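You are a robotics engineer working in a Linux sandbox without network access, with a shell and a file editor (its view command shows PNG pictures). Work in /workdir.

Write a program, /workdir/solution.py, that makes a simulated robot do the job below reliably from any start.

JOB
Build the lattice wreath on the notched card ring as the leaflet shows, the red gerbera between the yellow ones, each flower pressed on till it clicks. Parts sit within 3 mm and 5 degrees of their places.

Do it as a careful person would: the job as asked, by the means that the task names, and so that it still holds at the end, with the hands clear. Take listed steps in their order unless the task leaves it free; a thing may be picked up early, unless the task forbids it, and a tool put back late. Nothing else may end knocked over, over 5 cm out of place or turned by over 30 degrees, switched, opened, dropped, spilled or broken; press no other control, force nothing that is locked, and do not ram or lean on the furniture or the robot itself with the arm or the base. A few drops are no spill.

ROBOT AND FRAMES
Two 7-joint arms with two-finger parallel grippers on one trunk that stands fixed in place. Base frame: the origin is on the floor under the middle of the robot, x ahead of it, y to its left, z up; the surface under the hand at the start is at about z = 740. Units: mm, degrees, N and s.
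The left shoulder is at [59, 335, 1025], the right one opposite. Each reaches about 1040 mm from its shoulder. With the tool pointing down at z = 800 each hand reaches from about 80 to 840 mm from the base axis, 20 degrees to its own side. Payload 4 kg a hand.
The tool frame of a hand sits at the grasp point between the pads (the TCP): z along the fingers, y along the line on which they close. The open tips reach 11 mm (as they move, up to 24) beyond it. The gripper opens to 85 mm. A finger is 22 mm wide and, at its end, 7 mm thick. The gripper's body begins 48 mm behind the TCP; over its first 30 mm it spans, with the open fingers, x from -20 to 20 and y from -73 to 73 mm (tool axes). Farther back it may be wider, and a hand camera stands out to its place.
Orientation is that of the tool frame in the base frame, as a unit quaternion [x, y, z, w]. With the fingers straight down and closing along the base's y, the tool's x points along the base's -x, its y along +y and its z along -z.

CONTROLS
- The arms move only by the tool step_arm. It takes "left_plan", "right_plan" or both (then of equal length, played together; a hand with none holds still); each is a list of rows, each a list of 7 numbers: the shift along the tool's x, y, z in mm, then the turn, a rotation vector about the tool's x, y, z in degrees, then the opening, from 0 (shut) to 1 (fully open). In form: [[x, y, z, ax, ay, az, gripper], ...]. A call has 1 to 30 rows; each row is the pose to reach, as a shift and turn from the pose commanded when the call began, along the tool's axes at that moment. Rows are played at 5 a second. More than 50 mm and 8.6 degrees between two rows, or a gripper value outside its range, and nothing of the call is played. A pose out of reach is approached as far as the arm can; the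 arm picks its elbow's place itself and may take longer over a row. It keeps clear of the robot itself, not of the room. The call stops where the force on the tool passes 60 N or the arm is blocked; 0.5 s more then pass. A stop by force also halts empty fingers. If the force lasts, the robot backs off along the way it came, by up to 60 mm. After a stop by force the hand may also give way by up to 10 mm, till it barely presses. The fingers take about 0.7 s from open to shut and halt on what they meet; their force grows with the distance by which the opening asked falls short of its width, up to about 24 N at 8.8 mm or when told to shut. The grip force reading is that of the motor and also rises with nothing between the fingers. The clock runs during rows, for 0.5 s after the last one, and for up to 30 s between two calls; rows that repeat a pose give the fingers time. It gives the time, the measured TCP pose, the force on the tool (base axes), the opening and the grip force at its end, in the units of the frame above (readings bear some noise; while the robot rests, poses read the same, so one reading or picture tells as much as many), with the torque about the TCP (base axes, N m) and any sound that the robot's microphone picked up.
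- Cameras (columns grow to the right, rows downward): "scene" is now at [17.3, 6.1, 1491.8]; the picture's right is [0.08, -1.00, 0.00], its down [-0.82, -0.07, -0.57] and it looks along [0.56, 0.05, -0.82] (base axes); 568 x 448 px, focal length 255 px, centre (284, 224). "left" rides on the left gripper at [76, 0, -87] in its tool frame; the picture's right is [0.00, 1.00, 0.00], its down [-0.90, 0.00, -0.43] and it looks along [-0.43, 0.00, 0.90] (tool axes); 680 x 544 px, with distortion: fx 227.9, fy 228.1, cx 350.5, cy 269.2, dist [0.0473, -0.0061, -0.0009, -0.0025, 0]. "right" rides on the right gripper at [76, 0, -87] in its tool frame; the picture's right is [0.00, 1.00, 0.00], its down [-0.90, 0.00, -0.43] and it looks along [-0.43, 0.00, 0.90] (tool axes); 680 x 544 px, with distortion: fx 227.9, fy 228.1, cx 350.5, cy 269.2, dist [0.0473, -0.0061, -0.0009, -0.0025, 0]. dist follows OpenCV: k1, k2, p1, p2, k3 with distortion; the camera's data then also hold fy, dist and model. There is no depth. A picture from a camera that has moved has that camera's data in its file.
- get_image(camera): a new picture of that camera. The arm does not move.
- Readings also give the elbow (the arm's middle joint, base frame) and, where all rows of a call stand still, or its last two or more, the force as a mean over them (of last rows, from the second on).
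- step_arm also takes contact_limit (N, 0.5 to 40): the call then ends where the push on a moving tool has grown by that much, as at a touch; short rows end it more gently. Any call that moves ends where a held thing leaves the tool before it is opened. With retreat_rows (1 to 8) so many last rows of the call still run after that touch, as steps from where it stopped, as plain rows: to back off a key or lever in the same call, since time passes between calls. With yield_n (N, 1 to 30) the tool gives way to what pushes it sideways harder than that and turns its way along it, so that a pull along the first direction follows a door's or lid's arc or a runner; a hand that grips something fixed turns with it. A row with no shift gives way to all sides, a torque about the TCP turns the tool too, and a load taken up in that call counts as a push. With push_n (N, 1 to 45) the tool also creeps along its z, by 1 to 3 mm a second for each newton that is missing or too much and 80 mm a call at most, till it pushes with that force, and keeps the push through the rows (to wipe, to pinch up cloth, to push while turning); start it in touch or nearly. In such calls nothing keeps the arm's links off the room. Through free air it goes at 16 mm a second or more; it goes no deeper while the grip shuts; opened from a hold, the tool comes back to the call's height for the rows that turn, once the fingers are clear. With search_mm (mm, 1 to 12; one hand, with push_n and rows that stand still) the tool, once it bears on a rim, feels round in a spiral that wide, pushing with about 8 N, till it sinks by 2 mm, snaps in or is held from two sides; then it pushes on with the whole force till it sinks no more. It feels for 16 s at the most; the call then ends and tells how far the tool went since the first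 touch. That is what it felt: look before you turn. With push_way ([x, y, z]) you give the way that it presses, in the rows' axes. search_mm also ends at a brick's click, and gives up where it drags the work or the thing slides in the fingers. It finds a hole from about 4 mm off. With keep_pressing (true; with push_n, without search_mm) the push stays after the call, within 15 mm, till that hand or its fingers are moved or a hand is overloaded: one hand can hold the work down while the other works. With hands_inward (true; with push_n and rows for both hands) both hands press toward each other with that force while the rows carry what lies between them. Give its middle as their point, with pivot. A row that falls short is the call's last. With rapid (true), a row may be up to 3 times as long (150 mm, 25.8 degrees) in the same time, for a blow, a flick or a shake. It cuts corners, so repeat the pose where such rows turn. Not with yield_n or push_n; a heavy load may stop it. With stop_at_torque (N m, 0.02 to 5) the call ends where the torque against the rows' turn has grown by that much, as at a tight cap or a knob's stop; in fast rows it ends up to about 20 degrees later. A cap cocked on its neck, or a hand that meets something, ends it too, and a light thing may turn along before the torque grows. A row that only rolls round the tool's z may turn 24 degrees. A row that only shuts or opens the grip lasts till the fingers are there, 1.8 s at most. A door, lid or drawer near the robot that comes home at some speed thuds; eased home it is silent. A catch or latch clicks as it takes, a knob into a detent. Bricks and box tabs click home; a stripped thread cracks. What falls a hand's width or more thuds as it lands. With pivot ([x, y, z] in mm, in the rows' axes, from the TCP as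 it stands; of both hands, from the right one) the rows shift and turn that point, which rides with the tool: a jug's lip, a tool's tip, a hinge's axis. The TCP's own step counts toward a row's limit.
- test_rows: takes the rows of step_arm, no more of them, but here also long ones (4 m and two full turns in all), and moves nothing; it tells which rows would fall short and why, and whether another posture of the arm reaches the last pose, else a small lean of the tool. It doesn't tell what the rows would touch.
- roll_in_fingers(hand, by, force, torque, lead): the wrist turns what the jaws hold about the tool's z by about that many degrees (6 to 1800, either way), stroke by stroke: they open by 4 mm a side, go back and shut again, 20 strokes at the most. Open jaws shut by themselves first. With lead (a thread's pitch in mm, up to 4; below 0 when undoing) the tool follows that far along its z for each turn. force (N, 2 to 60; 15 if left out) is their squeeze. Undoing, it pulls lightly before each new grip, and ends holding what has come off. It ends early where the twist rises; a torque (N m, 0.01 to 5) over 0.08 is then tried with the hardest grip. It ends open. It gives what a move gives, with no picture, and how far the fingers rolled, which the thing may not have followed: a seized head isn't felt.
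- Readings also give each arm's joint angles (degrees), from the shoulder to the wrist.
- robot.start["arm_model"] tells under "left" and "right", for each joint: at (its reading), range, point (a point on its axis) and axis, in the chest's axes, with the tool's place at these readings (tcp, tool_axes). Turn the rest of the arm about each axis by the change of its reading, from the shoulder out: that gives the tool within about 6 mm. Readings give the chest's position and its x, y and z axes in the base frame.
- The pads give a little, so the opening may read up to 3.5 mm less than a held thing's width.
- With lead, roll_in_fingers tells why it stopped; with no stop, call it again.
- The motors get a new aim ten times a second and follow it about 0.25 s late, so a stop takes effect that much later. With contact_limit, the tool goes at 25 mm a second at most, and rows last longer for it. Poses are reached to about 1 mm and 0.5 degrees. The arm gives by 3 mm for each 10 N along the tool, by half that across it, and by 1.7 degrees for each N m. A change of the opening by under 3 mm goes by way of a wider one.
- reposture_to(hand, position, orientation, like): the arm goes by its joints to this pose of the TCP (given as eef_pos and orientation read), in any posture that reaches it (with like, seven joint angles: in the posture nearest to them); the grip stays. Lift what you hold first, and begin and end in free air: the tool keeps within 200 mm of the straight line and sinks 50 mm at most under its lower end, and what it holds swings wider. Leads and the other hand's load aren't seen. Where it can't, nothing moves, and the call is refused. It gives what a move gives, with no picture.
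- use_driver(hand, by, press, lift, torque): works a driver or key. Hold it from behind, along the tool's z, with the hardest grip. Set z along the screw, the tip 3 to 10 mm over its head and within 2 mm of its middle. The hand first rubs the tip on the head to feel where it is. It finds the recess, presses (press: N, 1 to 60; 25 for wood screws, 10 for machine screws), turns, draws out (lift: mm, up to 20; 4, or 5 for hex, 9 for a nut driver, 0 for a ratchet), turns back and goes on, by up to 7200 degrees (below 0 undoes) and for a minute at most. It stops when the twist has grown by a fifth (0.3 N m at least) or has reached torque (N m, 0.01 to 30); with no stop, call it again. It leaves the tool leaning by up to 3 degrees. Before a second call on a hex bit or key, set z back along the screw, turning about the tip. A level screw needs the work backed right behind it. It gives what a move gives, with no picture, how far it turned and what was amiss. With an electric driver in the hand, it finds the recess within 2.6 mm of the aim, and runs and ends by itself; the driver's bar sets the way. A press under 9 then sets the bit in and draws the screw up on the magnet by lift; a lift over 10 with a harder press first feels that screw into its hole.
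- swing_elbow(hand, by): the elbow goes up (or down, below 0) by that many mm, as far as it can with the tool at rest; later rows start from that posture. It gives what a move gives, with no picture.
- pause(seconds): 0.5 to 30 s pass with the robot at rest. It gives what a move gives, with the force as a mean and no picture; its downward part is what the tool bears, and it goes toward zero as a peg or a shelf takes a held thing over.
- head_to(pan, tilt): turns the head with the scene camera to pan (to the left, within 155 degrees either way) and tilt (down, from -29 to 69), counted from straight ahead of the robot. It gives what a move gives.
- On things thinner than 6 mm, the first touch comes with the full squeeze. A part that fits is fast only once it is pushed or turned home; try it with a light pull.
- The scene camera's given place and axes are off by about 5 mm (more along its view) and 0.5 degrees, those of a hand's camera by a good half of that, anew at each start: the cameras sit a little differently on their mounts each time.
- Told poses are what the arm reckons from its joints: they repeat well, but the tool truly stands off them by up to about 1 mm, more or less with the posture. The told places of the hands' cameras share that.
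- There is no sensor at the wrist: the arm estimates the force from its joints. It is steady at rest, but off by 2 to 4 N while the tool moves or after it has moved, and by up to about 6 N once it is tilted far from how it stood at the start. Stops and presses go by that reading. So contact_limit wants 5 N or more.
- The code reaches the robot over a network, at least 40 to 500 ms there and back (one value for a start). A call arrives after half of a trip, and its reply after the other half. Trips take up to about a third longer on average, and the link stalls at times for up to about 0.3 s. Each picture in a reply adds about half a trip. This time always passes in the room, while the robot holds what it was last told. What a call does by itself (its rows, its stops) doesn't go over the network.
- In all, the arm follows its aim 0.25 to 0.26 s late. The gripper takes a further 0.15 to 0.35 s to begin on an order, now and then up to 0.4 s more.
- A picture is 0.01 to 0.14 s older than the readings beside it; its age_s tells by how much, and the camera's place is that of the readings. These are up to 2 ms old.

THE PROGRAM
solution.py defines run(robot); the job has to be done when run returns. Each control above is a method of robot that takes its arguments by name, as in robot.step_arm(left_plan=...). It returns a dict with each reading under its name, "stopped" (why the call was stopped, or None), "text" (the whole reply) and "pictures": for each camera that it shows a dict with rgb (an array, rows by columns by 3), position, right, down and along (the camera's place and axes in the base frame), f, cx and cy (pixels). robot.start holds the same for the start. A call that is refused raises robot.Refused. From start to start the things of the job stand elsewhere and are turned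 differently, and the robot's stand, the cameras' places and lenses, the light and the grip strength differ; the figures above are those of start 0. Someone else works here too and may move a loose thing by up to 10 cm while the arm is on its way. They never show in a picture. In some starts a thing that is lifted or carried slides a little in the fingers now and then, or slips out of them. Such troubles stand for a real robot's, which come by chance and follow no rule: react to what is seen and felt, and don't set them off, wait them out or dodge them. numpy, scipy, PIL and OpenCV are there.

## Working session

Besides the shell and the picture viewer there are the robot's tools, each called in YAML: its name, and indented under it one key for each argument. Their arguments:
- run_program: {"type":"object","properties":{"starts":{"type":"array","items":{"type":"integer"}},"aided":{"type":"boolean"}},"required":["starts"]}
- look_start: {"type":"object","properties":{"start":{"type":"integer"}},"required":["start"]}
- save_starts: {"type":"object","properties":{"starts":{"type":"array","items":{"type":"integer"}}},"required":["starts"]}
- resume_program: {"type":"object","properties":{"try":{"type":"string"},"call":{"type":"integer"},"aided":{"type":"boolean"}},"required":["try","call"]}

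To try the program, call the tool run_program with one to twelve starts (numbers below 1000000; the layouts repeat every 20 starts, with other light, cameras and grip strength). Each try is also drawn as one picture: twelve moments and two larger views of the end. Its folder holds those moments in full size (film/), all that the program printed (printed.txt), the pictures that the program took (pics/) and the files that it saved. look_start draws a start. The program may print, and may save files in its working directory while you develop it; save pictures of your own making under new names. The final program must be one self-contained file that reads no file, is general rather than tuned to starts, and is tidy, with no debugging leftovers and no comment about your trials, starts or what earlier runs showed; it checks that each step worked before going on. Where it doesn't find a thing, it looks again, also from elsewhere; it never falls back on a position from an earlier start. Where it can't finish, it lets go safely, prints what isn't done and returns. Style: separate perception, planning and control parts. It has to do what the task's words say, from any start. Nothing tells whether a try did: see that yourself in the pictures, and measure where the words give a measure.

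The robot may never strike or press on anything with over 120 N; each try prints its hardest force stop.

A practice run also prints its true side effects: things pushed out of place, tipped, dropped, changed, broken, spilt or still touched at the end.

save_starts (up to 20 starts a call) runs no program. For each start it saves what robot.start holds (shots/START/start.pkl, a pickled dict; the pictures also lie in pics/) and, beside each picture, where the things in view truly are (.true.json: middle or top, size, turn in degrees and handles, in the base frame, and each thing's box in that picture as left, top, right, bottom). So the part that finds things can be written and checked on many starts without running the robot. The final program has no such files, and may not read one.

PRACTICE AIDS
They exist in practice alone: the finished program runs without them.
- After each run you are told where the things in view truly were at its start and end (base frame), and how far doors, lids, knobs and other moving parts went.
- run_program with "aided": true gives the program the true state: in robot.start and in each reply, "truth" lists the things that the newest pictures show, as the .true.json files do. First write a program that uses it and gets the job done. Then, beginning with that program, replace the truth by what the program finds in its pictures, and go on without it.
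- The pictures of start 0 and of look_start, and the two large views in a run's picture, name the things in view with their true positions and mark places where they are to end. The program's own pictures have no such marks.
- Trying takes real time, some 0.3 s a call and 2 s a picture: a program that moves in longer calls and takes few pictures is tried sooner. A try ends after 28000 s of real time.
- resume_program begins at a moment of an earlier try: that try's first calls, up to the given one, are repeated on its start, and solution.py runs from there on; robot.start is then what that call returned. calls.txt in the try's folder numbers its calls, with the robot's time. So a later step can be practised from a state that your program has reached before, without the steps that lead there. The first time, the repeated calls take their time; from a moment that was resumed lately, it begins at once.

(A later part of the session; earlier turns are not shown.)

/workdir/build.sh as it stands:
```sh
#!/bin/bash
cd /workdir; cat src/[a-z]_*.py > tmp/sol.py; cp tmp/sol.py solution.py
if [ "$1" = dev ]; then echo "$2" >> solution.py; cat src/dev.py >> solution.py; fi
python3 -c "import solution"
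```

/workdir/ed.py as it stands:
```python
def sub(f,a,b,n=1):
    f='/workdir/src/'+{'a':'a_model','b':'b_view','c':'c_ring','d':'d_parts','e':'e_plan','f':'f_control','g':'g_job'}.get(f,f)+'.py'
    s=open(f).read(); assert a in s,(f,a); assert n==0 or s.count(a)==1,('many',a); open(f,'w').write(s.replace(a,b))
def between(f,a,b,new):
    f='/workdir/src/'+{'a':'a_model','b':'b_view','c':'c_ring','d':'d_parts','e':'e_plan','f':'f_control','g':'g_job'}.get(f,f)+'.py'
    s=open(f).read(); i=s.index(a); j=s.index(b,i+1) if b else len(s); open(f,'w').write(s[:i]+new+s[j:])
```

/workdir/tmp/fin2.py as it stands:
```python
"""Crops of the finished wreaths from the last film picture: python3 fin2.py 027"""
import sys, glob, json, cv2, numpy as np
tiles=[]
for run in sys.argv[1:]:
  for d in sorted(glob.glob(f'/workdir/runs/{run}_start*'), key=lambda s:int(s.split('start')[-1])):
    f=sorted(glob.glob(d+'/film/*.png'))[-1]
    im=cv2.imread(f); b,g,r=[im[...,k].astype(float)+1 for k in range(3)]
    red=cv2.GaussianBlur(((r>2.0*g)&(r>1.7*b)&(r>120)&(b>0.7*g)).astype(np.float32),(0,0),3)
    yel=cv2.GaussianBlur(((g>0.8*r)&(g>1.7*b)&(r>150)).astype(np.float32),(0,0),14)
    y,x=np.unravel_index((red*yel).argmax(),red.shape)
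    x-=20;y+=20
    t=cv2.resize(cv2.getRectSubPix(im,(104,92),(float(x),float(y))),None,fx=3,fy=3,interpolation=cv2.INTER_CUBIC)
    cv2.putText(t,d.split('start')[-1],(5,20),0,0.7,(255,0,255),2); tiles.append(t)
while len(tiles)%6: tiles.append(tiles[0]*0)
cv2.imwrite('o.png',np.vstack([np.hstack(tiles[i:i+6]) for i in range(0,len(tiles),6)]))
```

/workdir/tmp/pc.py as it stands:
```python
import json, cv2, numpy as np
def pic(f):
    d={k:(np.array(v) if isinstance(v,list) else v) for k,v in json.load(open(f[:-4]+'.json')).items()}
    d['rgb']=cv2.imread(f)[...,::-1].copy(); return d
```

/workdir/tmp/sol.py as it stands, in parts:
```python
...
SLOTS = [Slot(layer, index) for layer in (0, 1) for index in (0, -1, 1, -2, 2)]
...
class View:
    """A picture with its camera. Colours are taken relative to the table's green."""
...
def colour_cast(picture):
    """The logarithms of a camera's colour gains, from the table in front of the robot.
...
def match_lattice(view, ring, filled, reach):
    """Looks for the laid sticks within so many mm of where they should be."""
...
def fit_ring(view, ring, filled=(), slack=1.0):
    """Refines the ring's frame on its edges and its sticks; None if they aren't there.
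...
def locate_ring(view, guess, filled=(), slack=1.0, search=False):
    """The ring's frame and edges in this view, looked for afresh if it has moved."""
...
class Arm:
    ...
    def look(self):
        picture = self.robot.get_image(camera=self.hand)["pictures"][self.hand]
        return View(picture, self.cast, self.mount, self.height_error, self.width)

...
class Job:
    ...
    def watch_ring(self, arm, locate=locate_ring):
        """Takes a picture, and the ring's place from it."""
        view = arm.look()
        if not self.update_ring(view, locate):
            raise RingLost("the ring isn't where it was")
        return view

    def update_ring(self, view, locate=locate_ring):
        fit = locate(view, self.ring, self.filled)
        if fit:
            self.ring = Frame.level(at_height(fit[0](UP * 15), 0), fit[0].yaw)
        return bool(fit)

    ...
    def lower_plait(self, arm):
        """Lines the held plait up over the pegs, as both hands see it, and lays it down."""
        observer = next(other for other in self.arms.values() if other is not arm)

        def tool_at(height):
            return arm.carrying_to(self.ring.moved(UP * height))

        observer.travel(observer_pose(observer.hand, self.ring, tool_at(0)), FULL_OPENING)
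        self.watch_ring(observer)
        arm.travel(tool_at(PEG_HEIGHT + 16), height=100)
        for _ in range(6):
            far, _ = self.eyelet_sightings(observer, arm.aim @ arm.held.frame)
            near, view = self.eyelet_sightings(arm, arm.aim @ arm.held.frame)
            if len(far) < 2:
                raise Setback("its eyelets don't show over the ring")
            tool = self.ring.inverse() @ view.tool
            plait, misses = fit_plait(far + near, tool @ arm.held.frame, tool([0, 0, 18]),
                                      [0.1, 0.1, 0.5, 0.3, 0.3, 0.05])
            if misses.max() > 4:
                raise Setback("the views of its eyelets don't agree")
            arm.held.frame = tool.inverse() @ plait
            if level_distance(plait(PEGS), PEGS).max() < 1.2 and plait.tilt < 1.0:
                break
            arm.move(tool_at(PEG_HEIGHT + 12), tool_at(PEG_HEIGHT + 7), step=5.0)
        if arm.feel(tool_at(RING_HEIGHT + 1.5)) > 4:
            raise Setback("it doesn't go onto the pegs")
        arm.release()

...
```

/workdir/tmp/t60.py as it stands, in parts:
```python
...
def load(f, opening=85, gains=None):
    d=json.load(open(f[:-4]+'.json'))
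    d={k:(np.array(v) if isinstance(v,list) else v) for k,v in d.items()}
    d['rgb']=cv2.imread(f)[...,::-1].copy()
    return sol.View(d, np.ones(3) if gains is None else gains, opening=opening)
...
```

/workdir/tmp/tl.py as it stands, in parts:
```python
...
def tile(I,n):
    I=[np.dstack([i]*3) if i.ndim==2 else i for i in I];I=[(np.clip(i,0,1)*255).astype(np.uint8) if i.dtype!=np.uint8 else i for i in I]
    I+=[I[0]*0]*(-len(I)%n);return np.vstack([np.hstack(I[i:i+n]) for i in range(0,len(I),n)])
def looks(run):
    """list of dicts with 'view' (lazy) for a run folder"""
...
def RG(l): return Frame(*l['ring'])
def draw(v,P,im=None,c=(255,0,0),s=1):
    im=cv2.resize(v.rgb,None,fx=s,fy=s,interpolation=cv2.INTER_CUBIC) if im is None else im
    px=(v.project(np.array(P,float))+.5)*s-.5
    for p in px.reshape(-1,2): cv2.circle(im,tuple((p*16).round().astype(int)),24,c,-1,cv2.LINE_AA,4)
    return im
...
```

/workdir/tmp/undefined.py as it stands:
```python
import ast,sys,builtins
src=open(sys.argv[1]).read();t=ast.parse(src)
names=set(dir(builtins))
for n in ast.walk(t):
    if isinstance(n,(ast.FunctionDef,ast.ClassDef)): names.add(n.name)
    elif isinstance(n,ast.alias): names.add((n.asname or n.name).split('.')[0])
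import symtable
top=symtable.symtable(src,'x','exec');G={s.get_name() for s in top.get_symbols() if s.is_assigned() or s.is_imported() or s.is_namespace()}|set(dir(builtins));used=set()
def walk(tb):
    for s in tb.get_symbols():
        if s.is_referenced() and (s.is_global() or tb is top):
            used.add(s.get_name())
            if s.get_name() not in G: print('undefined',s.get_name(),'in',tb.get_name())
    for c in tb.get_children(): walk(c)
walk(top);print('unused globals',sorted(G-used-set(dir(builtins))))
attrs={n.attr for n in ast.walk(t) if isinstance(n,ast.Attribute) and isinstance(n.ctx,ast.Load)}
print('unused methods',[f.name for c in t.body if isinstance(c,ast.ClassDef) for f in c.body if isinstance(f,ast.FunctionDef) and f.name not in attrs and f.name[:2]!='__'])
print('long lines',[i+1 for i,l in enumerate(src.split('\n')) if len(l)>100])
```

run_program:
  starts: [2032,2035,2036,2037,2039,2002]
  aided: true

```text
start 2032: the program ran to its end; ended at 749 s after 420 calls; force stops 0; side effects: none; picture: runs/040_start2032/film.png
truly, at the start (base frame, mm): notched card ring middle [537.0, 44.0, 766.0], turned -89.0 degrees; long lattice stick middle [517.0, -143.0, 757.0], turned -1.0 degrees; long lattice stick middle [516.0, -170.0, 757.0], turned -1.0 degrees; long lattice stick middle [516.0, -197.0, 757.0], turned -1.0 degrees; short lattice stick middle [513.0, -305.0, 757.0], turned -1.0 degrees; short lattice stick middle [513.0, -332.0, 757.0], turned -1.0 degrees; long lattice stick middle [515.0, -224.0, 757.0], turned -1.0 degrees; long lattice stick middle [514.0, -251.0, 757.0], turned -1.0 degrees; long lattice stick middle [514.0, -278.0, 757.0], turned -1.0 degrees; short lattice stick middle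 [777.0, -225.0, 743.0], turned 49.0 degrees; short lattice stick middle [536.0, -471.0, 746.0], turned -77.0 degrees; bronze plait middle [553.0, 389.0, 747.0], turned -94.0 degrees; fern sprig middle [745.0, 171.0, 744.0], turned 91.0 degrees; fern sprig middle [728.0, 21.0, 744.0], turned -82.0 degrees; fern sprig middle [769.0, -195.0, 744.0], turned 32.0 degrees; fern sprig middle [717.0, -366.0, 744.0], turned 163.0 degrees
truly, at the end (base frame, mm): notched card ring middle [541.0, 45.0, 766.0], turned -89.0 degrees; long lattice stick middle [541.0, 45.0, 748.0], turned -89.0 degrees; long lattice stick middle [580.0, 46.0, 748.0], turned -89.0 degrees; long lattice stick middle [503.0, 44.0, 748.0], turned 91.0 degrees; short lattice stick middle [617.0, 46.0, 748.0], turned -89.0 degrees; short lattice stick middle [466.0, 43.0, 748.0], turned 91.0 degrees; long lattice stick middle [542.0, 45.0, 755.0], turned 1.0 degrees; long lattice stick middle [542.0, 6.0, 755.0], turned 1.0 degrees; long lattice stick middle [541.0, 83.0, 755.0], turned 1.0 degrees; short lattice stick middle [541.0, 120.0, 755.0], turned 1.0 degrees; short lattice stick middle [543.0, -31.0, 755.0], turned -179.0 degrees; bronze plait middle [542.0, 45.0, 767.0], turned -89.0 degrees; fern sprig middle [668.0, 74.0, 778.0], turned 92.0 degrees; fern sprig middle [412.0, 56.0, 778.0], turned -106.0 degrees; fern sprig middle [526.0, 173.0, 778.0], turned 17.0 degrees; fern sprig middle [517.0, -83.0, 778.0], turned -180.0 degrees

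start 2035: the program ran to its end; ended at 1095 s after 609 calls; force stops 0; side effects: none; picture: runs/040_start2035/film.png
truly, at the start (base frame, mm): notched card ring middle [497.0, 50.0, 766.0], turned -90.0 degrees; long lattice stick middle [464.0, -156.0, 757.0], turned 0.0 degrees; long lattice stick middle [464.0, -183.0, 757.0], turned 0.0 degrees; long lattice stick middle [464.0, -210.0, 757.0], turned 0.0 degrees; short lattice stick middle [680.0, -222.0, 743.0], turned -104.0 degrees; short lattice stick middle [463.0, -345.0, 757.0], turned 0.0 degrees; long lattice stick middle [464.0, -237.0, 757.0], turned 0.0 degrees; long lattice stick middle [464.0, -264.0, 757.0], turned 0.0 degrees; long lattice stick middle [464.0, -291.0, 757.0], turned 0.0 degrees; short lattice stick middle [463.0, -372.0, 757.0], turned 0.0 degrees; short lattice stick middle [618.0, -462.0, 743.0], turned 11.0 degrees; bronze plait middle [507.0, 393.0, 747.0], turned -97.0 degrees; fern sprig middle [711.0, 149.0, 744.0], turned -60.0 degrees; fern sprig middle [714.0, -94.0, 747.0], turned 118.0 degrees; fern sprig middle [734.0, -233.0, 744.0], turned 8.0 degrees; fern sprig middle [722.0, -364.0, 744.0], turned -94.0 degrees
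truly, at the end (base frame, mm): notched card ring middle [498.0, 54.0, 766.0], turned -90.0 degrees; long lattice stick middle [498.0, 92.0, 755.0], turned 1.0 degrees; long lattice stick middle [460.0, 54.0, 748.0], turned 90.0 degrees; long lattice stick middle [498.0, 54.0, 755.0], turned 0.0 degrees; short lattice stick middle [574.0, 55.0, 748.0], turned -90.0 degrees; short lattice stick middle [422.0, 54.0, 748.0], turned 90.0 degrees; long lattice stick middle [498.0, 54.0, 748.0], turned 90.0 degrees; long lattice stick middle [499.0, 16.0, 755.0], turned 0.0 degrees; long lattice stick middle [537.0, 55.0, 748.0], turned -90.0 degrees; short lattice stick middle [499.0, -22.0, 755.0], turned 0.0 degrees; short lattice stick middle [498.0, 130.0, 755.0], turned 1.0 degrees; bronze plait middle [499.0, 55.0, 767.0], turned -90.0 degrees; fern sprig middle [484.0, 183.0, 778.0], turned 17.0 degrees; fern sprig middle [624.0, 82.0, 778.0], turned 93.0 degrees; fern sprig middle [472.0, -73.0, 778.0], turned 178.0 degrees; fern sprig middle [369.0, 66.0, 778.0], turned -106.0 degrees

start 2036: the program ran to its end; ended at 725 s after 418 calls; force stops 0; side effects: none; picture: runs/040_start2036/film.png
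truly, at the start (base frame, mm): notched card ring middle [447.0, 50.0, 766.0], turned -90.0 degrees; long lattice stick middle [421.0, -134.0, 757.0], turned -2.0 degrees; long lattice stick middle [420.0, -161.0, 757.0], turned -2.0 degrees; long lattice stick middle [419.0, -188.0, 757.0], turned -2.0 degrees; short lattice stick middle [416.0, -296.0, 757.0], turned -2.0 degrees; short lattice stick middle [657.0, -299.0, 743.0], turned 90.0 degrees; long lattice stick middle [419.0, -215.0, 757.0], turned -2.0 degrees; long lattice stick middle [418.0, -242.0, 757.0], turned -2.0 degrees; long lattice stick middle [417.0, -269.0, 757.0], turned -2.0 degrees; short lattice stick middle [487.0, -485.0, 743.0], turned 8.0 degrees; short lattice stick middle [414.0, -377.0, 757.0], turned -2.0 degrees; bronze plait middle [447.0, 375.0, 747.0], turned -90.0 degrees; fern sprig middle [658.0, 173.0, 744.0], turned -118.0 degrees; fern sprig middle [666.0, 6.0, 744.0], turned -49.0 degrees; fern sprig middle [596.0, -187.0, 744.0], turned -83.0 degrees; fern sprig middle [728.0, -228.0, 744.0], turned -166.0 degrees
truly, at the end (base frame, mm): notched card ring middle [443.0, 56.0, 766.0], turned -89.0 degrees; long lattice stick middle [443.0, 56.0, 748.0], turned 91.0 degrees; long lattice stick middle [481.0, 57.0, 748.0], turned 91.0 degrees; long lattice stick middle [405.0, 55.0, 748.0], turned 91.0 degrees; short lattice stick middle [367.0, 55.0, 748.0], turned 91.0 degrees; short lattice stick middle [520.0, 57.0, 748.0], turned 91.0 degrees; long lattice stick middle [443.0, 56.0, 755.0], turned 1.0 degrees; long lattice stick middle [444.0, 18.0, 755.0], turned 1.0 degrees; long lattice stick middle [442.0, 94.0, 755.0], turned 1.0 degrees; short lattice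 stick middle [445.0, -20.0, 755.0], turned 1.0 degrees; short lattice stick middle [441.0, 132.0, 755.0], turned 1.0 degrees; bronze plait middle [443.0, 56.0, 767.0], turned -89.0 degrees; fern sprig middle [419.0, -71.0, 778.0], turned 180.0 degrees; fern sprig middle [569.0, 86.0, 778.0], turned 94.0 degrees; fern sprig middle [427.0, 185.0, 778.0], turned 17.0 degrees; fern sprig middle [314.0, 67.0, 778.0], turned -105.0 degrees

start 2037: the program ran to its end; ended at 772 s after 438 calls; force stops 0; side effects: none; picture: runs/040_start2037/film.png
truly, at the start (base frame, mm): notched card ring middle [497.0, 50.0, 766.0], turned -90.0 degrees; long lattice stick middle [488.0, -143.0, 757.0], turned 0.0 degrees; long lattice stick middle [488.0, -170.0, 757.0], turned 0.0 degrees; long lattice stick middle [488.0, -197.0, 757.0], turned 0.0 degrees; short lattice stick middle [569.0, -491.0, 743.0], turned -17.0 degrees; short lattice stick middle [488.0, -332.0, 757.0], turned 0.0 degrees; long lattice stick middle [488.0, -224.0, 757.0], turned 0.0 degrees; long lattice stick middle [488.0, -251.0, 757.0], turned 0.0 degrees; long lattice stick middle [488.0, -278.0, 757.0], turned 0.0 degrees; short lattice stick middle [737.0, -357.0, 746.0], turned -76.0 degrees; short lattice stick middle [488.0, -386.0, 757.0], turned 0.0 degrees; bronze plait middle [497.0, 375.0, 747.0], turned -90.0 degrees; fern sprig middle [729.0, 143.0, 744.0], turned -104.0 degrees; fern sprig middle [731.0, -98.0, 744.0], turned -44.0 degrees; fern sprig middle [732.0, -260.0, 744.0], turned -89.0 degrees; fern sprig middle [651.0, -273.0, 744.0], turned -83.0 degrees
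truly, at the end (base frame, mm): notched card ring middle [500.0, 49.0, 766.0], turned -89.0 degrees; long lattice stick middle [500.0, 49.0, 748.0], turned 91.0 degrees; long lattice stick middle [538.0, 50.0, 748.0], turned -89.0 degrees; long lattice stick middle [462.0, 48.0, 748.0], turned 91.0 degrees; short lattice stick middle [499.0, 125.0, 755.0], turned 1.0 degrees; short lattice stick middle [576.0, 51.0, 748.0], turned -89.0 degrees; long lattice stick middle [499.0, 49.0, 755.0], turned 1.0 degrees; long lattice stick middle [501.0, 11.0, 755.0], turned 1.0 degrees; long lattice stick middle [498.0, 87.0, 755.0], turned 1.0 degrees; short lattice stick middle [502.0, -27.0, 755.0], turned -179.0 degrees; short lattice stick middle [424.0, 48.0, 748.0], turned 91.0 degrees; bronze plait middle [500.0, 50.0, 767.0], turned -89.0 degrees; fern sprig middle [371.0, 60.0, 778.0], turned -105.0 degrees; fern sprig middle [626.0, 79.0, 778.0], turned 93.0 degrees; fern sprig middle [475.0, -78.0, 778.0], turned 179.0 degrees; fern sprig middle [485.0, 178.0, 778.0], turned 17.0 degrees

start 2039: the program ran to its end; ended at 737 s after 473 calls; force stops 0; side effects: none; picture: runs/040_start2039/film.png
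truly, at the start (base frame, mm): notched card ring middle [447.0, -50.0, 766.0], turned -90.0 degrees; long lattice stick middle [424.0, -233.0, 757.0], turned -4.0 degrees; long lattice stick middle [422.0, -260.0, 757.0], turned -4.0 degrees; long lattice stick middle [420.0, -287.0, 757.0], turned -4.0 degrees; short lattice stick middle [393.0, -598.0, 743.0], turned 11.0 degrees; short lattice stick middle [708.0, -404.0, 747.0], turned -49.0 degrees; long lattice stick middle [418.0, -314.0, 757.0], turned -4.0 degrees; long lattice stick middle [417.0, -341.0, 757.0], turned -4.0 degrees; long lattice stick middle [415.0, -368.0, 757.0], turned -4.0 degrees; short lattice stick middle [409.0, -449.0, 757.0], turned -4.0 degrees; short lattice stick middle [407.0, -476.0, 757.0], turned -4.0 degrees; bronze plait middle [434.0, 281.0, 747.0], turned -88.0 degrees; fern sprig middle [649.0, 283.0, 744.0], turned 57.0 degrees; fern sprig middle [674.0, -127.0, 744.0], turned -128.0 degrees; fern sprig middle [589.0, -268.0, 744.0], turned -69.0 degrees; fern sprig middle [727.0, -373.0, 744.0], turned 33.0 degrees
truly, at the end (base frame, mm): notched card ring middle [447.0, -55.0, 766.0], turned -89.0 degrees; long lattice stick middle [447.0, -56.0, 748.0], turned 90.0 degrees; long lattice stick middle [486.0, -55.0, 748.0], turned 90.0 degrees; long lattice stick middle [410.0, -56.0, 748.0], turned 91.0 degrees; short lattice stick middle [447.0, 20.0, 755.0], turned 0.0 degrees; short lattice stick middle [524.0, -55.0, 748.0], turned -89.0 degrees; long lattice stick middle [447.0, -56.0, 755.0], turned 1.0 degrees; long lattice stick middle [448.0, -94.0, 755.0], turned 1.0 degrees; long lattice stick middle [447.0, -18.0, 755.0], turned 0.0 degrees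; short lattice stick middle [449.0, -131.0, 755.0], turned 1.0 degrees; short lattice stick middle [371.0, -57.0, 748.0], turned 90.0 degrees; bronze plait middle [448.0, -57.0, 767.0], turned -89.0 degrees; fern sprig middle [318.0, -43.0, 778.0], turned -106.0 degrees; fern sprig middle [573.0, -27.0, 778.0], turned 93.0 degrees; fern sprig middle [434.0, 73.0, 778.0], turned 16.0 degrees; fern sprig middle [421.0, -182.0, 778.0], turned 179.0 degrees

start 2002: the program ran to its end; ended at 671 s after 427 calls; force stops 0; side effects: none; picture: runs/040_start2002/film.png
truly, at the start (base frame, mm): notched card ring middle [497.0, 100.0, 766.0], turned -90.0 degrees; long lattice stick middle [479.0, -86.0, 757.0], turned 0.0 degrees; long lattice stick middle [479.0, -113.0, 757.0], turned 0.0 degrees; long lattice stick middle [479.0, -140.0, 757.0], turned 0.0 degrees; short lattice stick middle [478.0, -248.0, 757.0], turned 0.0 degrees; short lattice stick middle [478.0, -275.0, 757.0], turned 0.0 degrees; long lattice stick middle [479.0, -167.0, 757.0], turned 0.0 degrees; long lattice stick middle [478.0, -194.0, 757.0], turned 0.0 degrees; long lattice stick middle [478.0, -221.0, 757.0], turned 0.0 degrees; short lattice stick middle [442.0, -412.0, 743.0], turned -7.0 degrees; short lattice stick middle [815.0, -236.0, 747.0], turned -163.0 degrees; bronze plait middle [483.0, 439.0, 747.0], turned -89.0 degrees; fern sprig middle [688.0, 219.0, 744.0], turned 100.0 degrees; fern sprig middle [718.0, 27.0, 744.0], turned 110.0 degrees; fern sprig middle [701.0, -113.0, 744.0], turned -160.0 degrees; fern sprig middle [753.0, -256.0, 744.0], turned 175.0 degrees
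truly, at the end (base frame, mm): notched card ring middle [493.0, 100.0, 766.0], turned -90.0 degrees; long lattice stick middle [494.0, 138.0, 755.0], turned 179.0 degrees; long lattice stick middle [493.0, 100.0, 748.0], turned -90.0 degrees; long lattice stick middle [531.0, 101.0, 748.0], turned -91.0 degrees; short lattice stick middle [569.0, 100.0, 748.0], turned -90.0 degrees; short lattice stick middle [417.0, 102.0, 748.0], turned 90.0 degrees; long lattice stick middle [455.0, 101.0, 748.0], turned 90.0 degrees; long lattice stick middle [493.0, 100.0, 755.0], turned 0.0 degrees; long lattice stick middle [492.0, 62.0, 755.0], turned -1.0 degrees; short lattice stick middle [492.0, 25.0, 755.0], turned -1.0 degrees; short lattice stick middle [493.0, 176.0, 755.0], turned 180.0 degrees; bronze plait middle [493.0, 101.0, 767.0], turned -91.0 degrees; fern sprig middle [620.0, 126.0, 778.0], turned 92.0 degrees; fern sprig middle [481.0, 229.0, 778.0], turned 16.0 degrees; fern sprig middle [364.0, 115.0, 778.0], turned -106.0 degrees; fern sprig middle [465.0, -27.0, 778.0], turned 179.0 degrees
```

```bash
cd /workdir/tmp; python3 chk.py 040; grep -n "Trouble\|FOLLOW" ../runs/040_start2035/printed.txt | cut -c1-170; python3 fin2.py 040
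```

```text
2002 built stick 2.1/1 plait 1.0/1 fern 1.8/1 snaps 5 nudges 0 | 
2032 built stick 1.7/0 plait 1.0/0 fern 1.3/1 snaps 5 nudges 1 | 
2035 built stick 1.5/1 plait 1.4/0 fern 1.5/1 snaps 5 nudges 0 | a short stick: it doesn't go into its notc; a long stick: none is to be seen; a long stick: none is to be seen; the plait: it slipped out of the fingers; the plait: the ring isn't where it was; the plait: the ring isn't where it was; the plait: the ring isn't where it was; the plait: the ring isn't where it was; a yellow flower: it isn't where it was see
2036 built stick 1.2/0 plait 0.0/0 fern 1.3/1 snaps 5 nudges 0 | 
2037 built stick 1.4/0 plait 1.0/0 fern 1.0/0 snaps 5 nudges 0 | the plait: the fingers closed to 0 mm, not
2039 built stick 1.7/1 plait 2.2/0 fern 2.9/1 snaps 5 nudges 0 | a fern: it slipped out of the fingers
8:  #44 FOLLOW stick 240 -> long 264 at [ 294.06 -236.05  924.86] true-est [-0.35 -0.17 -1.47] yaw 0.0 tilt 0
15:  #62 FOLLOW stick 205 -> long 263 at [ 293.84 -289.34  924.99] true-est [-0.55 -1.51 -0.92] yaw 0.0 tilt 0
22:  #83 FOLLOW stick 204 -> long 264 at [ 293.84 -181.13  925.01] true-est [-0.03 -1.02 -1.22] yaw 0.0 tilt 0
29:  #101 FOLLOW stick 201 -> short 220 at [ 294.16 -151.9   924.77] true-est [-22.34  -1.57  -2.62] yaw 0.0 tilt 0
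38:Trouble with a short stick: it doesn't go into its notches
43:  #131 FOLLOW short 226 -> short 227 at [ 634.35 -404.62  924.89] true-est [ 0.05 -0.52 -2.23] yaw -104.0 tilt 0
50:  #149 FOLLOW stick 188 -> short 226 at [ 274.1  -342.41  924.9 ] true-est [-0.29 -1.01 -1.58] yaw 0.0 tilt 0
57:  #167 FOLLOW stick 241 -> long 260 at [ 293.76 -206.63  924.93] true-est [-1.77 -0.68 -2.68] yaw 0.0 tilt 0
64:  #185 FOLLOW stick 206 -> long 264 at [ 293.54 -258.7   925.07] true-est [-0.75 -1.   -1.2 ] yaw 0.0 tilt 0
70:Trouble with a long stick: none is to be seen
71:Trouble with a long stick: none is to be seen
73:  #245 FOLLOW short 219 -> long 264 at [ 293.66 -147.48  924.97] true-est [-0.72 -1.86 -1.28] yaw 0.0 tilt 0
86:  #279 FOLLOW short 220 -> short 226 at [ 433.24 -498.2   925.03] true-est [-0.99 -0.69 -2.63] yaw 11.0 tilt 0
101:Trouble with the plait: it slipped out of the fingers
105:Trouble with the plait: the ring isn't where it was
112:Trouble with the plait: the ring isn't where it was
119:Trouble with the plait: the ring isn't where it was
126:Trouble with the plait: the ring isn't where it was
168:Trouble with a yellow flower: it isn't where it was seen
```

```bash
cd /workdir/tmp; sed -n 95,135p ../runs/040_start2035/printed.txt | cut -c1-200; grep -n "leaf off" ../runs/040_start2039/printed.txt | cut -c1-170; grep -n -B6 -A8 "closed to 0" ../runs/040_start2037/printed.txt | cut -c1-200
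```

```text
  #303 picked plait in hand [  0.11 130.07  24.93] w 33.3 off aim [ 0.35  0.24 -0.45] yaw -6.8 tilt 0.1 tw 151 q7 41.6 true-est [ 3.77 -0.54 -0.24] yaw -95.0 tilt 0
  #308 align n 3 off [ 6.21  8.17 11.2  14.14 16.47] tilt 11.67 miss 1.90
  #311 align n 3 off [0.32 1.09 3.03 3.79 5.33] tilt 10.63 miss 1.50
  #314 align n 3 off [0.97 1.97 3.21 0.86 2.01] tilt 10.83 miss 1.44
  #317 align n 3 off [0.56 1.82 3.24 0.77 2.27] tilt 11.16 miss 1.52
  #318 step_arm stopped in row 4 (left hand): the held thing left the tool; the commanded pose is now the measured one None [([477.5, 160.8, 817.0], 0.0)]
Trouble with the plait: it slipped out of the fingers
  #325 plait [523.19 101.83 782.77] yaw 6.0 tilt 16.7 true-est [-0.8  -0.75 -0.47] yaw -82.0 tilt 17 off seat 90.5
  #325 grasp cost 164 hold 0 tips [625.99 176.13 754.19] lean [-15.94   5.08   0.  ] yaw 126 
  #329 picked plait in hand [  2.01 130.2   26.02] w 34.7 off aim [-0.33  0.05  0.24] yaw 6.0 tilt 16.6 tw 141 q7 65.6 true-est [-0.2   0.59  0.17] yaw -83.0 tilt 17
Trouble with the plait: the ring isn't where it was
  #331 PUT DOWN plait at [628.02 182.49 776.39] lean [-15.94   5.08   0.  ]
  #332 lower plait in hand [  2.01 130.2   26.02] w 34.7 off aim [-0.    0.38 -0.25] yaw 6.0 tilt 16.6 tw 141 q7 65.7 true-est [-0.6   1.19 -0.23] yaw -83.0 tilt 17
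  #333 release plait in hand [  2.01 130.2   26.02] w 34.7 off aim [ 0.08  0.41 -0.1 ] yaw 6.0 tilt 16.6 tw 141 q7 66.8 true-est [0.3  1.29 0.07] yaw -83.0 tilt 17
  #344 plait [523.18 103.57 782.7 ] yaw 5.3 tilt 16.6 true-est [-0.79 -0.48 -0.41] yaw -83.0 tilt 17 off seat 89.6
  #344 grasp cost 161 hold 0 tips [626.93 176.72 754.62] lean [-15.8    5.05   0.  ] yaw 125 
  #348 picked plait in hand [  2.26 129.92  24.9 ] w 34.7 off aim [ 0.01 -0.26  0.46] yaw 5.2 tilt 16.5 tw 140 q7 67.0 true-est [ 0.23 -0.43 -1.06] yaw -83.0 tilt 17
Trouble with the plait: the ring isn't where it was
  #350 PUT DOWN plait at [628.95 183.02 776.83] lean [-15.8    5.05   0.  ]
  #351 lower plait in hand [  2.26 129.92  24.9 ] w 34.7 off aim [ 0.21  0.63 -0.06] yaw 5.3 tilt 16.5 tw 140 q7 66.3 true-est [-0.18 -0.23 -0.37] yaw -83.0 tilt 17
  #352 release plait in hand [  2.26 129.92  24.9 ] w 34.7 off aim [-0.05  0.18 -0.55] yaw 5.3 tilt 16.6 tw 140 q7 67.5 true-est [ 0.11  0.32 -0.71] yaw -83.0 tilt 17
  #363 plait [523.51 104.68 782.48] yaw 5.0 tilt 16.4 true-est [-0.12 -0.56 -0.2 ] yaw -83.0 tilt 17 off seat 89.7
  #363 grasp cost 161 hold 0 tips [627.73 177.29 754.75] lean [-15.63   5.05   0.  ] yaw 125 
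  #367 picked plait in hand [  1.47 130.47  25.06] w 34.7 off aim [0.27 0.12 0.23] yaw 5.0 tilt 16.4 tw 140 q7 67.0 true-est [ 1.18  0.16 -1.18] yaw -84.0 tilt 16
Trouble with the plait: the ring isn't where it was
  #369 PUT DOWN plait at [629.75 183.53 776.98] lean [-15.63   5.05   0.  ]
  #370 lower plait in hand [  1.47 130.47  25.06] w 34.7 off aim [-0.05 -0.04  0.25] yaw 5.0 tilt 16.4 tw 140 q7 67.1 true-est [ 0.58  0.36 -1.18] yaw -84.0 tilt 16
  #371 release plait in hand [  1.47 130.47  25.06] w 34.7 off aim [-0.55  0.37  0.2 ] yaw 5.0 tilt 16.4 tw 140 q7 68.3 true-est [ 1.08 -0.06 -0.7 ] yaw -84.0 tilt 16
  #382 plait [523.08 106.06 782.39] yaw 4.5 tilt 16.6 true-est [ 0.34 -0.97 -1.1 ] yaw -84.0 tilt 16 off seat 90.4
  #382 grasp cost 162 hold 0 tips [628.   177.73 754.86] lean [-15.91   4.84   0.  ] yaw 125 
  #386 picked plait in hand [  1.   129.74  24.99] w 34.7 off aim [-0.11 -0.23  0.1 ] yaw 4.6 tilt 16.6 tw 139 q7 68.2 true-est [ 0.47 -1.17 -1.08] yaw -84.0 tilt 16
Trouble with the plait: the ring isn't where it was
  #388 PUT DOWN plait at [629.93 184.08 777.07] lean [-15.91   4.84   0.  ]
  #389 lower plait in hand [  1.   129.74  24.99] w 34.7 off aim [ 0.31 -0.15 -0.26] yaw 4.5 tilt 16.6 tw 139 q7 68.1 true-est [ 0.04 -1.37 -0.7 ] yaw -84.0 tilt 16
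  #390 release plait in hand [  1.   129.74  24.99] w 34.7 off aim [-0.13 -0.68  0.41] yaw 4.5 tilt 16.6 tw 139 q7 69.3 true-est [ 0.54 -0.87 -0.9 ] yaw -84.0 tilt 16
  #401 plait [523.19 106.2  782.19] yaw 4.5 tilt 16.5 true-est [ 0.23 -1.11 -0.9 ] yaw -84.0 tilt 16 off seat 90.7
  #401 grasp cost 160 hold 0 tips [637.24 163.75 758.04] lean [-15.83   4.82   0.  ] yaw 117 
  #405 picked plait in hand [  2.4  129.89  25.44] w 32.6 off aim [-0.13  0.17  0.02] yaw 4.5 tilt 16.5 tw 133 q7 73.3 true-est [ 1.23 -0.11 -0.6 ] yaw -84.0 tilt 16
  #410 align n 3 off [1.62 1.97 2.15 0.93 1.4 ] tilt 0.73 miss 0.27
  #413 align n 3 off [0.63 0.59 0.56 0.65 0.61] tilt 0.38 miss 0.41
  #413 lower plait in hand [  2.9  129.68  24.63] w 32.6 off aim [-0.44 -0.08 -0.43] yaw 0.1 tilt 0.4 tw 134 q7 55.2 true-est [ 0.2  -0.29 -0.85] yaw -90.0 tilt 0
99:  #288 leaf off -0.2 match 0.85 seat yaw 16.2 true-est [ 0.56  0.51 -0.5 ] yaw 16.0 tilt 0
106:  #306 leaf off -0.5 match 0.84 seat yaw -105.7 true-est [-0.71  2.34 -0.5 ] yaw -106.0 tilt 0
125:  #356 leaf off 0.0 match 0.80 seat yaw 92.1 true-est [-0.77  1.   -0.5 ] yaw 93.0 tilt 0
133:  #374 leaf off -0.5 match 0.83 seat yaw 178.5 true-est [-0.77  1.11 -0.5 ] yaw 178.0 tilt 0
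170:  #463 leaf off 0.0 match 0.67 seat yaw 92.4 true-est [-0.65  0.05 -0.5 ] yaw 93.0 tilt 0
172:  #465 leaf off -0.2 match 0.68 seat yaw 179.0 true-est [-0.2   1.21 -0.5 ] yaw 179.0 tilt 0
174:  #468 leaf off 0.0 match 0.76 seat yaw 16.8 true-est [ 0.33  0.95 -0.5 ] yaw 16.0 tilt 0
177:  #472 leaf off -0.2 match 0.78 seat yaw -105.6 true-est [-0.39  1.25 -0.5 ] yaw -106.0 tilt 0
77-  #216 picked short in hand [-19.98  -0.    20.87] w 6.8 off aim [-0.02 -0.22 -0.02] yaw -17.4 tilt 0.2 tw 180 q7 15.7 true-est [-0.23 -0.2  -0.63] yaw -17.0 tilt 0
78-  #219 lower short in hand [-20.36   0.    20.87] w 6.8 off aim [0.31 0.07 0.09] yaw 0.3 tilt 0.2 tw 225 q7 -34.9 true-est [-0.34 -0.28 -0.62] yaw 0.0 tilt 0
79-  #220 release short in hand [-20.36   0.    20.87] w 6.8 off aim [-0.24 -0.21  0.17] yaw 0.3 tilt 0.2 tw 225 q7 -34.7 true-est [-0.54  0.02 -0.82] yaw 0.0 tilt 0
80-#224 t=384.4 done a short stick; ring [498.07  50.48] 0.47 true-est [-0.07 -0.48  0.  ] yaw -90.0 tilt 0
81-  #231 plait [498.43 375.45 740.  ] yaw 0.0 tilt 0.0 true-est [-1.43 -0.45  0.  ] yaw -90.0 tilt 0 off seat 326.4
82-  #231 grasp cost 23 hold 0 tips [498.32 505.45 742.  ] lean [ 0. -0.  0.] yaw 180 
83:Trouble with the plait: the fingers closed to 0 mm, not 33
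84-  #241 plait [530.61 436.74 740.  ] yaw -1.6 tilt 0.0 true-est [-1.61 -0.74  0.  ] yaw -92.0 tilt 0 off seat 392.5
85-  #241 grasp cost 23 hold 0 tips [534.24 566.69 742.  ] lean [ 0. -0.  0.] yaw 178 
86-  #245 picked plait in hand [ -0.43 130.38  25.44] w 32.8 off aim [0.12 0.23 0.15] yaw -1.5 tilt 0.2 tw 152 q7 39.5 true-est [3.67 0.33 0.06] yaw -89.0 tilt 0
87-  #250 align n 3 off [7.71 8.67 8.78 1.14 3.26] tilt 0.21 miss 0.35
88-  #253 align n 3 off [1.57 1.69 1.71 1.02 1.14] tilt 0.20 miss 0.17
89-  #256 align n 3 off [1.57 1.72 1.73 0.81 0.97] tilt 0.20 miss 0.19
90-  #259 align n 3 off [1.58 1.68 1.66 0.77 0.86] tilt 0.25 miss 0.20
91-  #262 align n 3 off [1.36 1.65 1.81 0.91 1.26] tilt 0.29 miss 0.04
```

View /workdir/tmp/o.png

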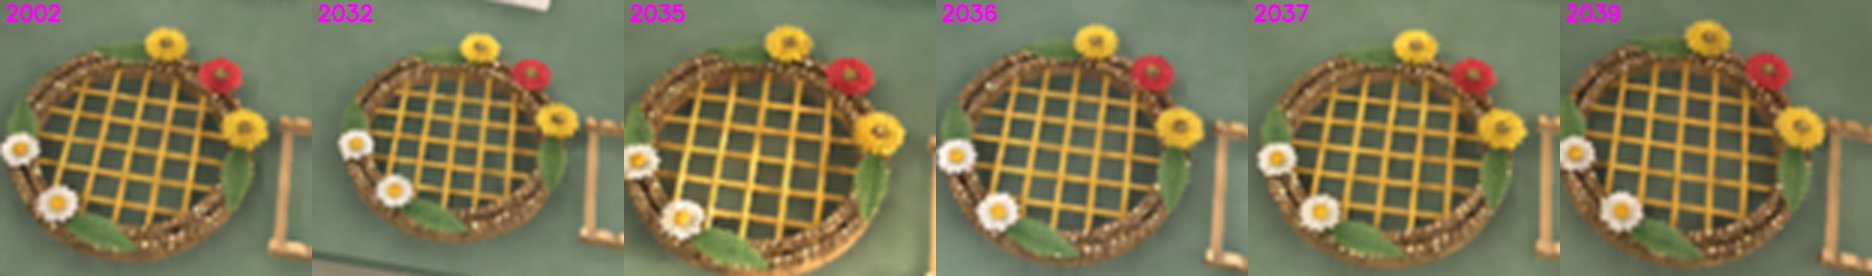

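```bash
cd /workdir/tmp; cat tl.py; cat > t90.py <<'EOF'
from tl import *
L=pickle.load(open('../runs/040_start2035/log.pkl','rb'))
for l in L:
    if 300<l['n']<335 or 404<l['n']<415: print(l['n'],l['hand'],l['where'])
EOF
python3 t90.py; ls ../runs/040_start2035/pics | sed -n 95,125p | tr '\n' ' '
```

```text
import pickle,json,time,glob,os,sys
from sol import *
import sol
from cam import load,save,loadpic
np.set_printoptions(suppress=True,precision=2,linewidth=200)
def start(s):
    d=pickle.load(open(f'../shots/{s}/start.pkl','rb'));T={}
    for c in ['scene','left','right']:
        for t in json.load(open(f'../shots/{s}/pics/000_{c}.true.json'))['things']: T[(t['name'],tuple(t['centre']))]=t
    return {c:View(p,opening=None if c=='scene' else 85) for c,p in d['pictures'].items()},list(T.values())
def named(T,n): return [t for t in T if n in t['name']]
def tile(I,n):
    I=[np.dstack([i]*3) if i.ndim==2 else i for i in I];I=[(np.clip(i,0,1)*255).astype(np.uint8) if i.dtype!=np.uint8 else i for i in I]
    I+=[I[0]*0]*(-len(I)%n);return np.vstack([np.hstack(I[i:i+n]) for i in range(0,len(I),n)])
def looks(run):
    """list of dicts with 'view' (lazy) for a run folder"""
    d=sorted(glob.glob(f'../runs/{run}*'),key=len)[0]
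    L=pickle.load(open(d+'/log.pkl','rb'))
    F={h:sorted([f for f in glob.glob(d+f'/pics/*_{h}.png') if not f.split('/')[-1].startswith('000')],key=lambda f:int(f.split('/')[-1].split('_')[0])) for h in SIDE}
    k={h:0 for h in SIDE}
    for l in L:
        h=l['hand']
        j=k[h]
        while j<len(F[h]) and np.abs(np.array(json.load(open(F[h][j][:-4]+'.json'))['position'])-l['told']).max()>0.2: j+=1
        if j<len(F[h]): l['file']=F[h][j];k[h]=j+1
        else: l['file']=None
    return {l['n']:l for l in L}
def V(l): return View(loadpic(l['file']),l['mount'],l['he'],l['w'])
def G(l): k,f,n=l['guess'];return Part(k,Frame(*f),n)
def RG(l): return Frame(*l['ring'])
def draw(v,P,im=None,c=(255,0,0),s=1):
    im=cv2.resize(v.rgb,None,fx=s,fy=s,interpolation=cv2.INTER_CUBIC) if im is None else im
    px=(v.project(np.array(P,float))+.5)*s-.5
    for p in px.reshape(-1,2): cv2.circle(im,tuple((p*16).round().astype(int)),24,c,-1,cv2.LINE_AA,4)
    return im
def tstick(t):
    L=STICK_LENGTH['long' if 'long' in t['name'] else 'short'];c=np.array(t['centre'],float);h=heading(float(t['yaw']));return c-h*L/2,c+h*L/2
305 right ['lay_plait', 'lower_plait', 'watch_ring']
307 right ['lower_plait', 'eyelet_sightings', 'watch_ring']
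308 left ['lower_plait', 'eyelet_sightings', 'watch_ring']
310 right ['lower_plait', 'eyelet_sightings', 'watch_ring']
311 left ['lower_plait', 'eyelet_sightings', 'watch_ring']
313 right ['lower_plait', 'eyelet_sightings', 'watch_ring']
314 left ['lower_plait', 'eyelet_sightings', 'watch_ring']
316 right ['lower_plait', 'eyelet_sightings', 'watch_ring']
317 left ['lower_plait', 'eyelet_sightings', 'watch_ring']
321 left ['lay_plait', 'search', 'overviews']
323 left ['_attempt', 'lay_plait', 'inspect_plait']
325 left ['_attempt', 'lay_plait', 'inspect_plait']
331 right ['lay_plait', 'lower_plait', 'watch_ring']
407 right ['lay_plait', 'lower_plait', 'watch_ring']
409 right ['lower_plait', 'eyelet_sightings', 'watch_ring']
410 left ['lower_plait', 'eyelet_sightings', 'watch_ring']
412 right ['lower_plait', 'eyelet_sightings', 'watch_ring']
413 left ['lower_plait', 'eyelet_sightings', 'watch_ring']
177_right.json 177_right.png 179_right.json 179_right.png 186_right.json 186_right.png 192_right.json 192_right.png 194_right.json 194_right.png 196_right.json 196_right.png 199_right.json 199_right.png 205_right.json 205_right.png 212_right.json 212_right.png 214_right.json 214_right.png 216_right.json 216_right.png 218_right.json 218_right.png 225_right.json 225_right.png 232_right.json 232_right.png 234_right.json 234_right.png 236_right.json 
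```

```bash
cd /workdir/tmp; cat > t90.py <<'EOF'
from tl import *
from pc import pic
L=looks('040_start2035')
I=[]
for n in (305,307,331,407):
    l=L[n]; v=View(pic(l['file']),colour_cast(pic('../runs/040_start2035/pics/000_right.png')),l['mount'],l['he'],l['w'])
    ring=RG(l); e=match_lattice(v,ring,SLOTS,2); fit=fit_ring(v,ring,SLOTS)
    print(n,len(e.points),e.expected,fit and len(fit[1].points),bool(locate_ring(v,ring,SLOTS)))
    I.append(draw(v,ring(e.points),c=(0,0,255)))
cv2.imwrite('o.png',tile(I,2)[...,::-1])
EOF
python3 t90.py
```

```text
305 138 198 122 True
307 146 196 130 True
331 70 201 None False
407 110 198 100 True
```

View /workdir/tmp/o.png

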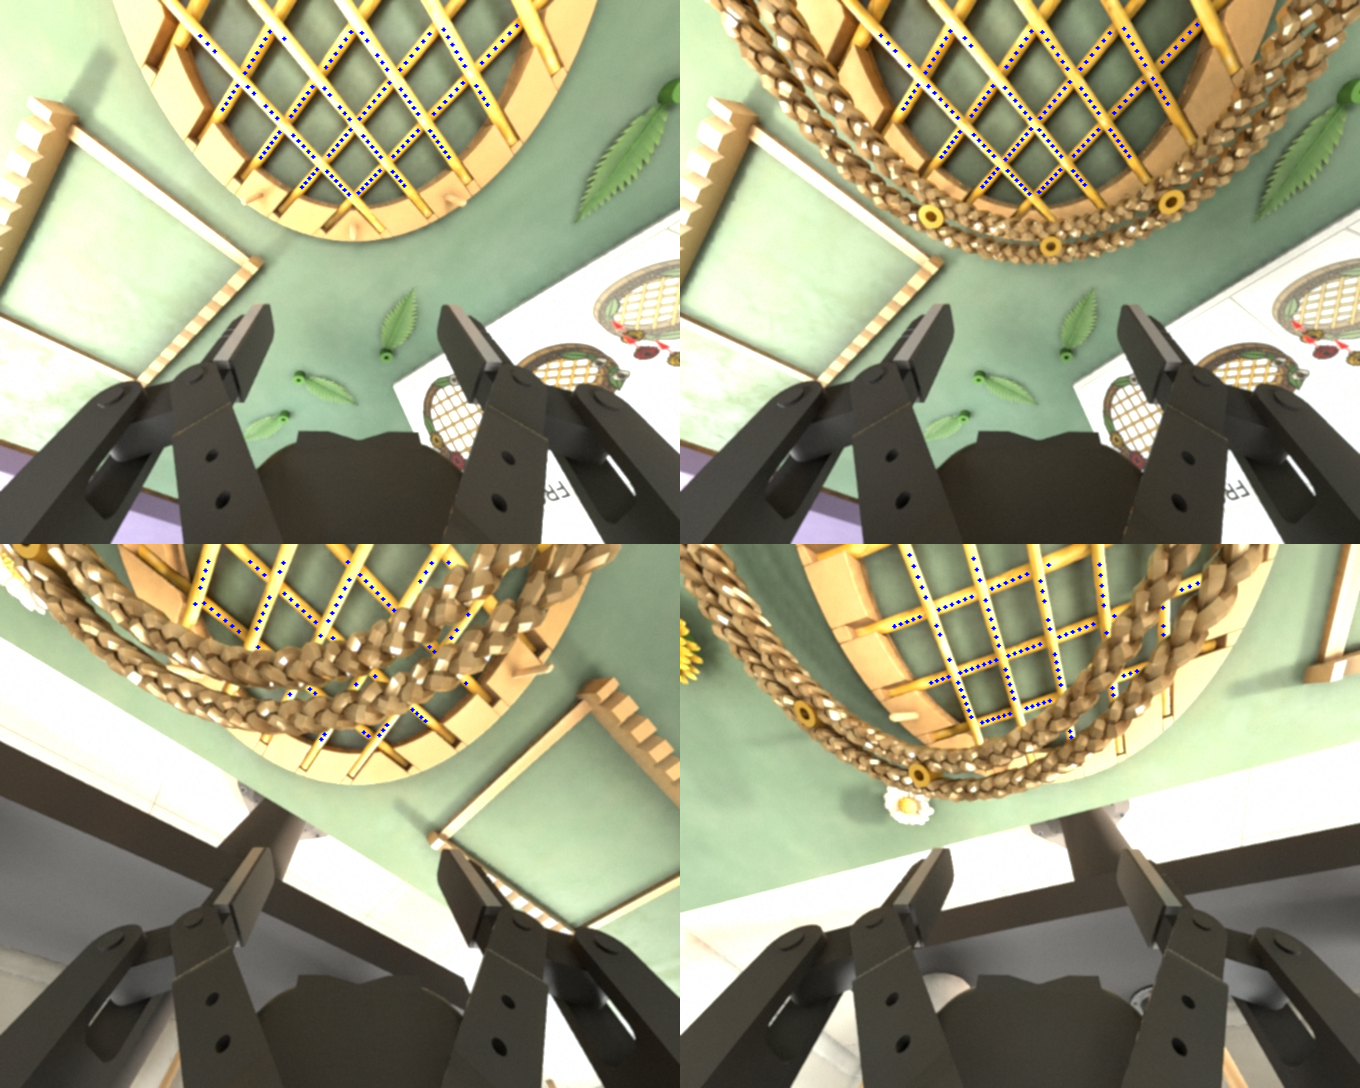

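```bash
cd /workdir; cat > tmp/e91.py <<'EOF'
import sys; sys.path.insert(0,'/workdir')
from ed import *
sub('g','''        self.watch_ring(observer)
''','''        self.update_ring(observer.look())
''')
EOF
python3 tmp/e91.py; sed -n 28,42p runs/040_start2035/printed.txt | cut -c1-210; sed -n 68,75p runs/040_start2035/printed.txt | cut -c1-210;  sed -n 164,172p runs/040_start2035/printed.txt | cut -c1-210
```

```text
  #99 seen right stick [ 495.64 -154.55  759.58] yaw -0.8 tilt 0.3 L 201.5 true-est [-31.64  -1.45  -2.58] yaw 0.0 tilt 0
  #101 FOLLOW stick 201 -> short 220 at [ 294.16 -151.9   924.77] true-est [-22.34  -1.57  -2.62] yaw 0.0 tilt 0
  #101 grasp cost 47 hold 0 tips [ 506.34 -154.7   754.03] lean [ 0. -0.  0.] yaw 179 
  #105 picked short in hand [-20.13  -0.    18.5 ] w 6.8 off aim [-0.1  -0.32 -0.21] yaw -0.8 tilt 0.3 tw 203 q7 -16.2 true-est [ -23.04 -189.11  -27.52] yaw 0.0 tilt 0
  #108 lower short in hand [-23.76   0.    18.5 ] w 6.8 off aim [-0.5   0.01 -0.05] yaw -90.0 tilt 0.1 tw 305 q7 -108.9 true-est [ 107.17 -272.23  -27.46] yaw -104.0 tilt 0
  #109 step_arm stopped in row 5 (right hand): the force on the tool changed by as much as was asked; the commanded pose now lies on the row's line, as far along as the tool got None [([573.7, 26.8, 781.2], 6.8
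  #112 lower short in hand [-24.41   0.    18.49] w 7.1 off aim [-0.32 -0.55  0.02] yaw -90.2 tilt 0.2 tw 305 q7 -108.5 true-est [ 107.01 -271.09  -27.56] yaw -104.0 tilt 0
  #113 step_arm stopped in row 5 (right hand): the force on the tool changed by as much as was asked; the commanded pose now lies on the row's line, as far along as the tool got None [([573.6, 25.1, 774.4], 7.1
  #116 lower short in hand [-24.1   0.   18.5] w 6.8 off aim [-0.23  0.27  0.2 ] yaw -90.1 tilt 0.2 tw 305 q7 -109.2 true-est [ 107.37 -272.39  -27.75] yaw -104.0 tilt 0
  #117 step_arm stopped in row 5 (right hand): the force on the tool changed by as much as was asked; the commanded pose now lies on the row's line, as far along as the tool got None [([573.1, 26.6, 774.3], 7.1
Trouble with a short stick: it doesn't go into its notches
  #117 PUT DOWN short at [ 506.34 -154.7   778.25] lean [ 0. -0.  0.]
  #118 lower short in hand [-24.1   0.   18.5] w 6.8 off aim [-0.1  -0.09  0.01] yaw -1.3 tilt 0.3 tw 203 q7 -18.1 true-est [ -18.17 -189.96  -33.24] yaw 0.0 tilt 0
  #119 release short in hand [-24.1   0.   18.5] w 7.1 off aim [ 0.16 -0.    0.94] yaw -0.7 tilt 0.2 tw 203 q7 -17.3 true-est [ -19.44 -189.51   -4.14] yaw 0.0 tilt 0
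  #129 seen right short [ 680.09 -220.93  745.23] yaw 76.0 tilt 0.1 L 225.7 true-est [-0.09 -1.07 -2.23] yaw -104.0 tilt 0
  #193 release long in hand [-55.68   0.    20.02] w 6.8 off aim [ 0.02 -0.04  0.7 ] yaw -0.3 tilt 0.4 tw 215 q7 -41.4 true-est [-0.02  0.23 -1.02] yaw 0.0 tilt 1
#197 t=339.2 done a long stick; ring [497.9   51.06] -0.13 true-est [ 0.1  -0.06  0.  ] yaw -90.0 tilt 0
Trouble with a long stick: none is to be seen
Trouble with a long stick: none is to be seen
  #243 seen right short [ 486.43 -150.55  758.4 ] yaw -1.0 tilt 0.3 L 219.0 true-est [-64.43 201.55 -10.4 ] yaw 90.0 tilt 0
  #245 FOLLOW short 219 -> long 264 at [ 293.66 -147.48  924.97] true-est [-0.72 -1.86 -1.28] yaw 0.0 tilt 0
  #245 grasp cost 36 hold 0 tips [ 519.71 -151.15  753.08] lean [ 0. -0.  0.] yaw 179 
  #249 picked long in hand [-56.39   0.    19.6 ] w 6.8 off aim [ 0.13 -0.13  0.39] yaw -1.3 tilt 0.4 tw 203 q7 -37.6 true-est [-0.52 -0.02 -0.18] yaw -1.0 tilt 1
  #508 lower fern in hand [-0.18 -0.1  26.39] w 16.0 off aim [ 0.14 -0.02 -0.09] yaw -106.0 tilt 0.3 tw 335 q7 -130.0 true-est [-0.58 -0.71 -0.4 ] yaw -106.0 tilt 1
  #509 release fern in hand [-0.18 -0.1  26.39] w 16.0 off aim [ 0.19  0.1  -0.61] yaw -106.0 tilt 0.3 tw 335 q7 -129.1 true-est [-0.58 -0.81  0.  ] yaw -106.0 tilt 1
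  #513 leaf off 0.0 match 0.86 seat yaw -106.0 true-est [-0.28 -0.89 -0.5 ] yaw -107.0 tilt 0
#513 t=918.5 done a fern; ring [498.63  51.89] 0.16 true-est [-0.63 -0.89  0.  ] yaw -90.0 tilt 0
Trouble with a yellow flower: it isn't where it was seen
  #525 seen left yellow [560.93 358.31 740.  ] yaw 0.0 tilt 0.0 L 0.0 
  #525 grasp cost 4 hold 0 tips [560.93 358.31 745.2 ] lean [ 0. -0.  0.] yaw 105 
  #530 picked yellow in hand [ 1.5  -0.21 25.18] w 54.4 off aim [-0.04  0.07  0.11] yaw -74.8 tilt 0.2 tw 102 q7 87.9 
  #533 lower yellow in hand [ 1.42 -0.05 25.12] w 54.4 off aim [-0.56  0.26 -0.51] yaw -128.4 tilt 0.3 tw 79 q7 100.8 
```

```bash
cd /workdir; ./build.sh; python3 tmp/undefined.py tmp/sol.py; cp solution.py tmp/solution_041.py; grep -c "" solution.py; grep -n "pickle\|open(\|truth" solution.py
```

```text
unused globals ['Slot', 'run']
unused methods []
long lines []
2725
```

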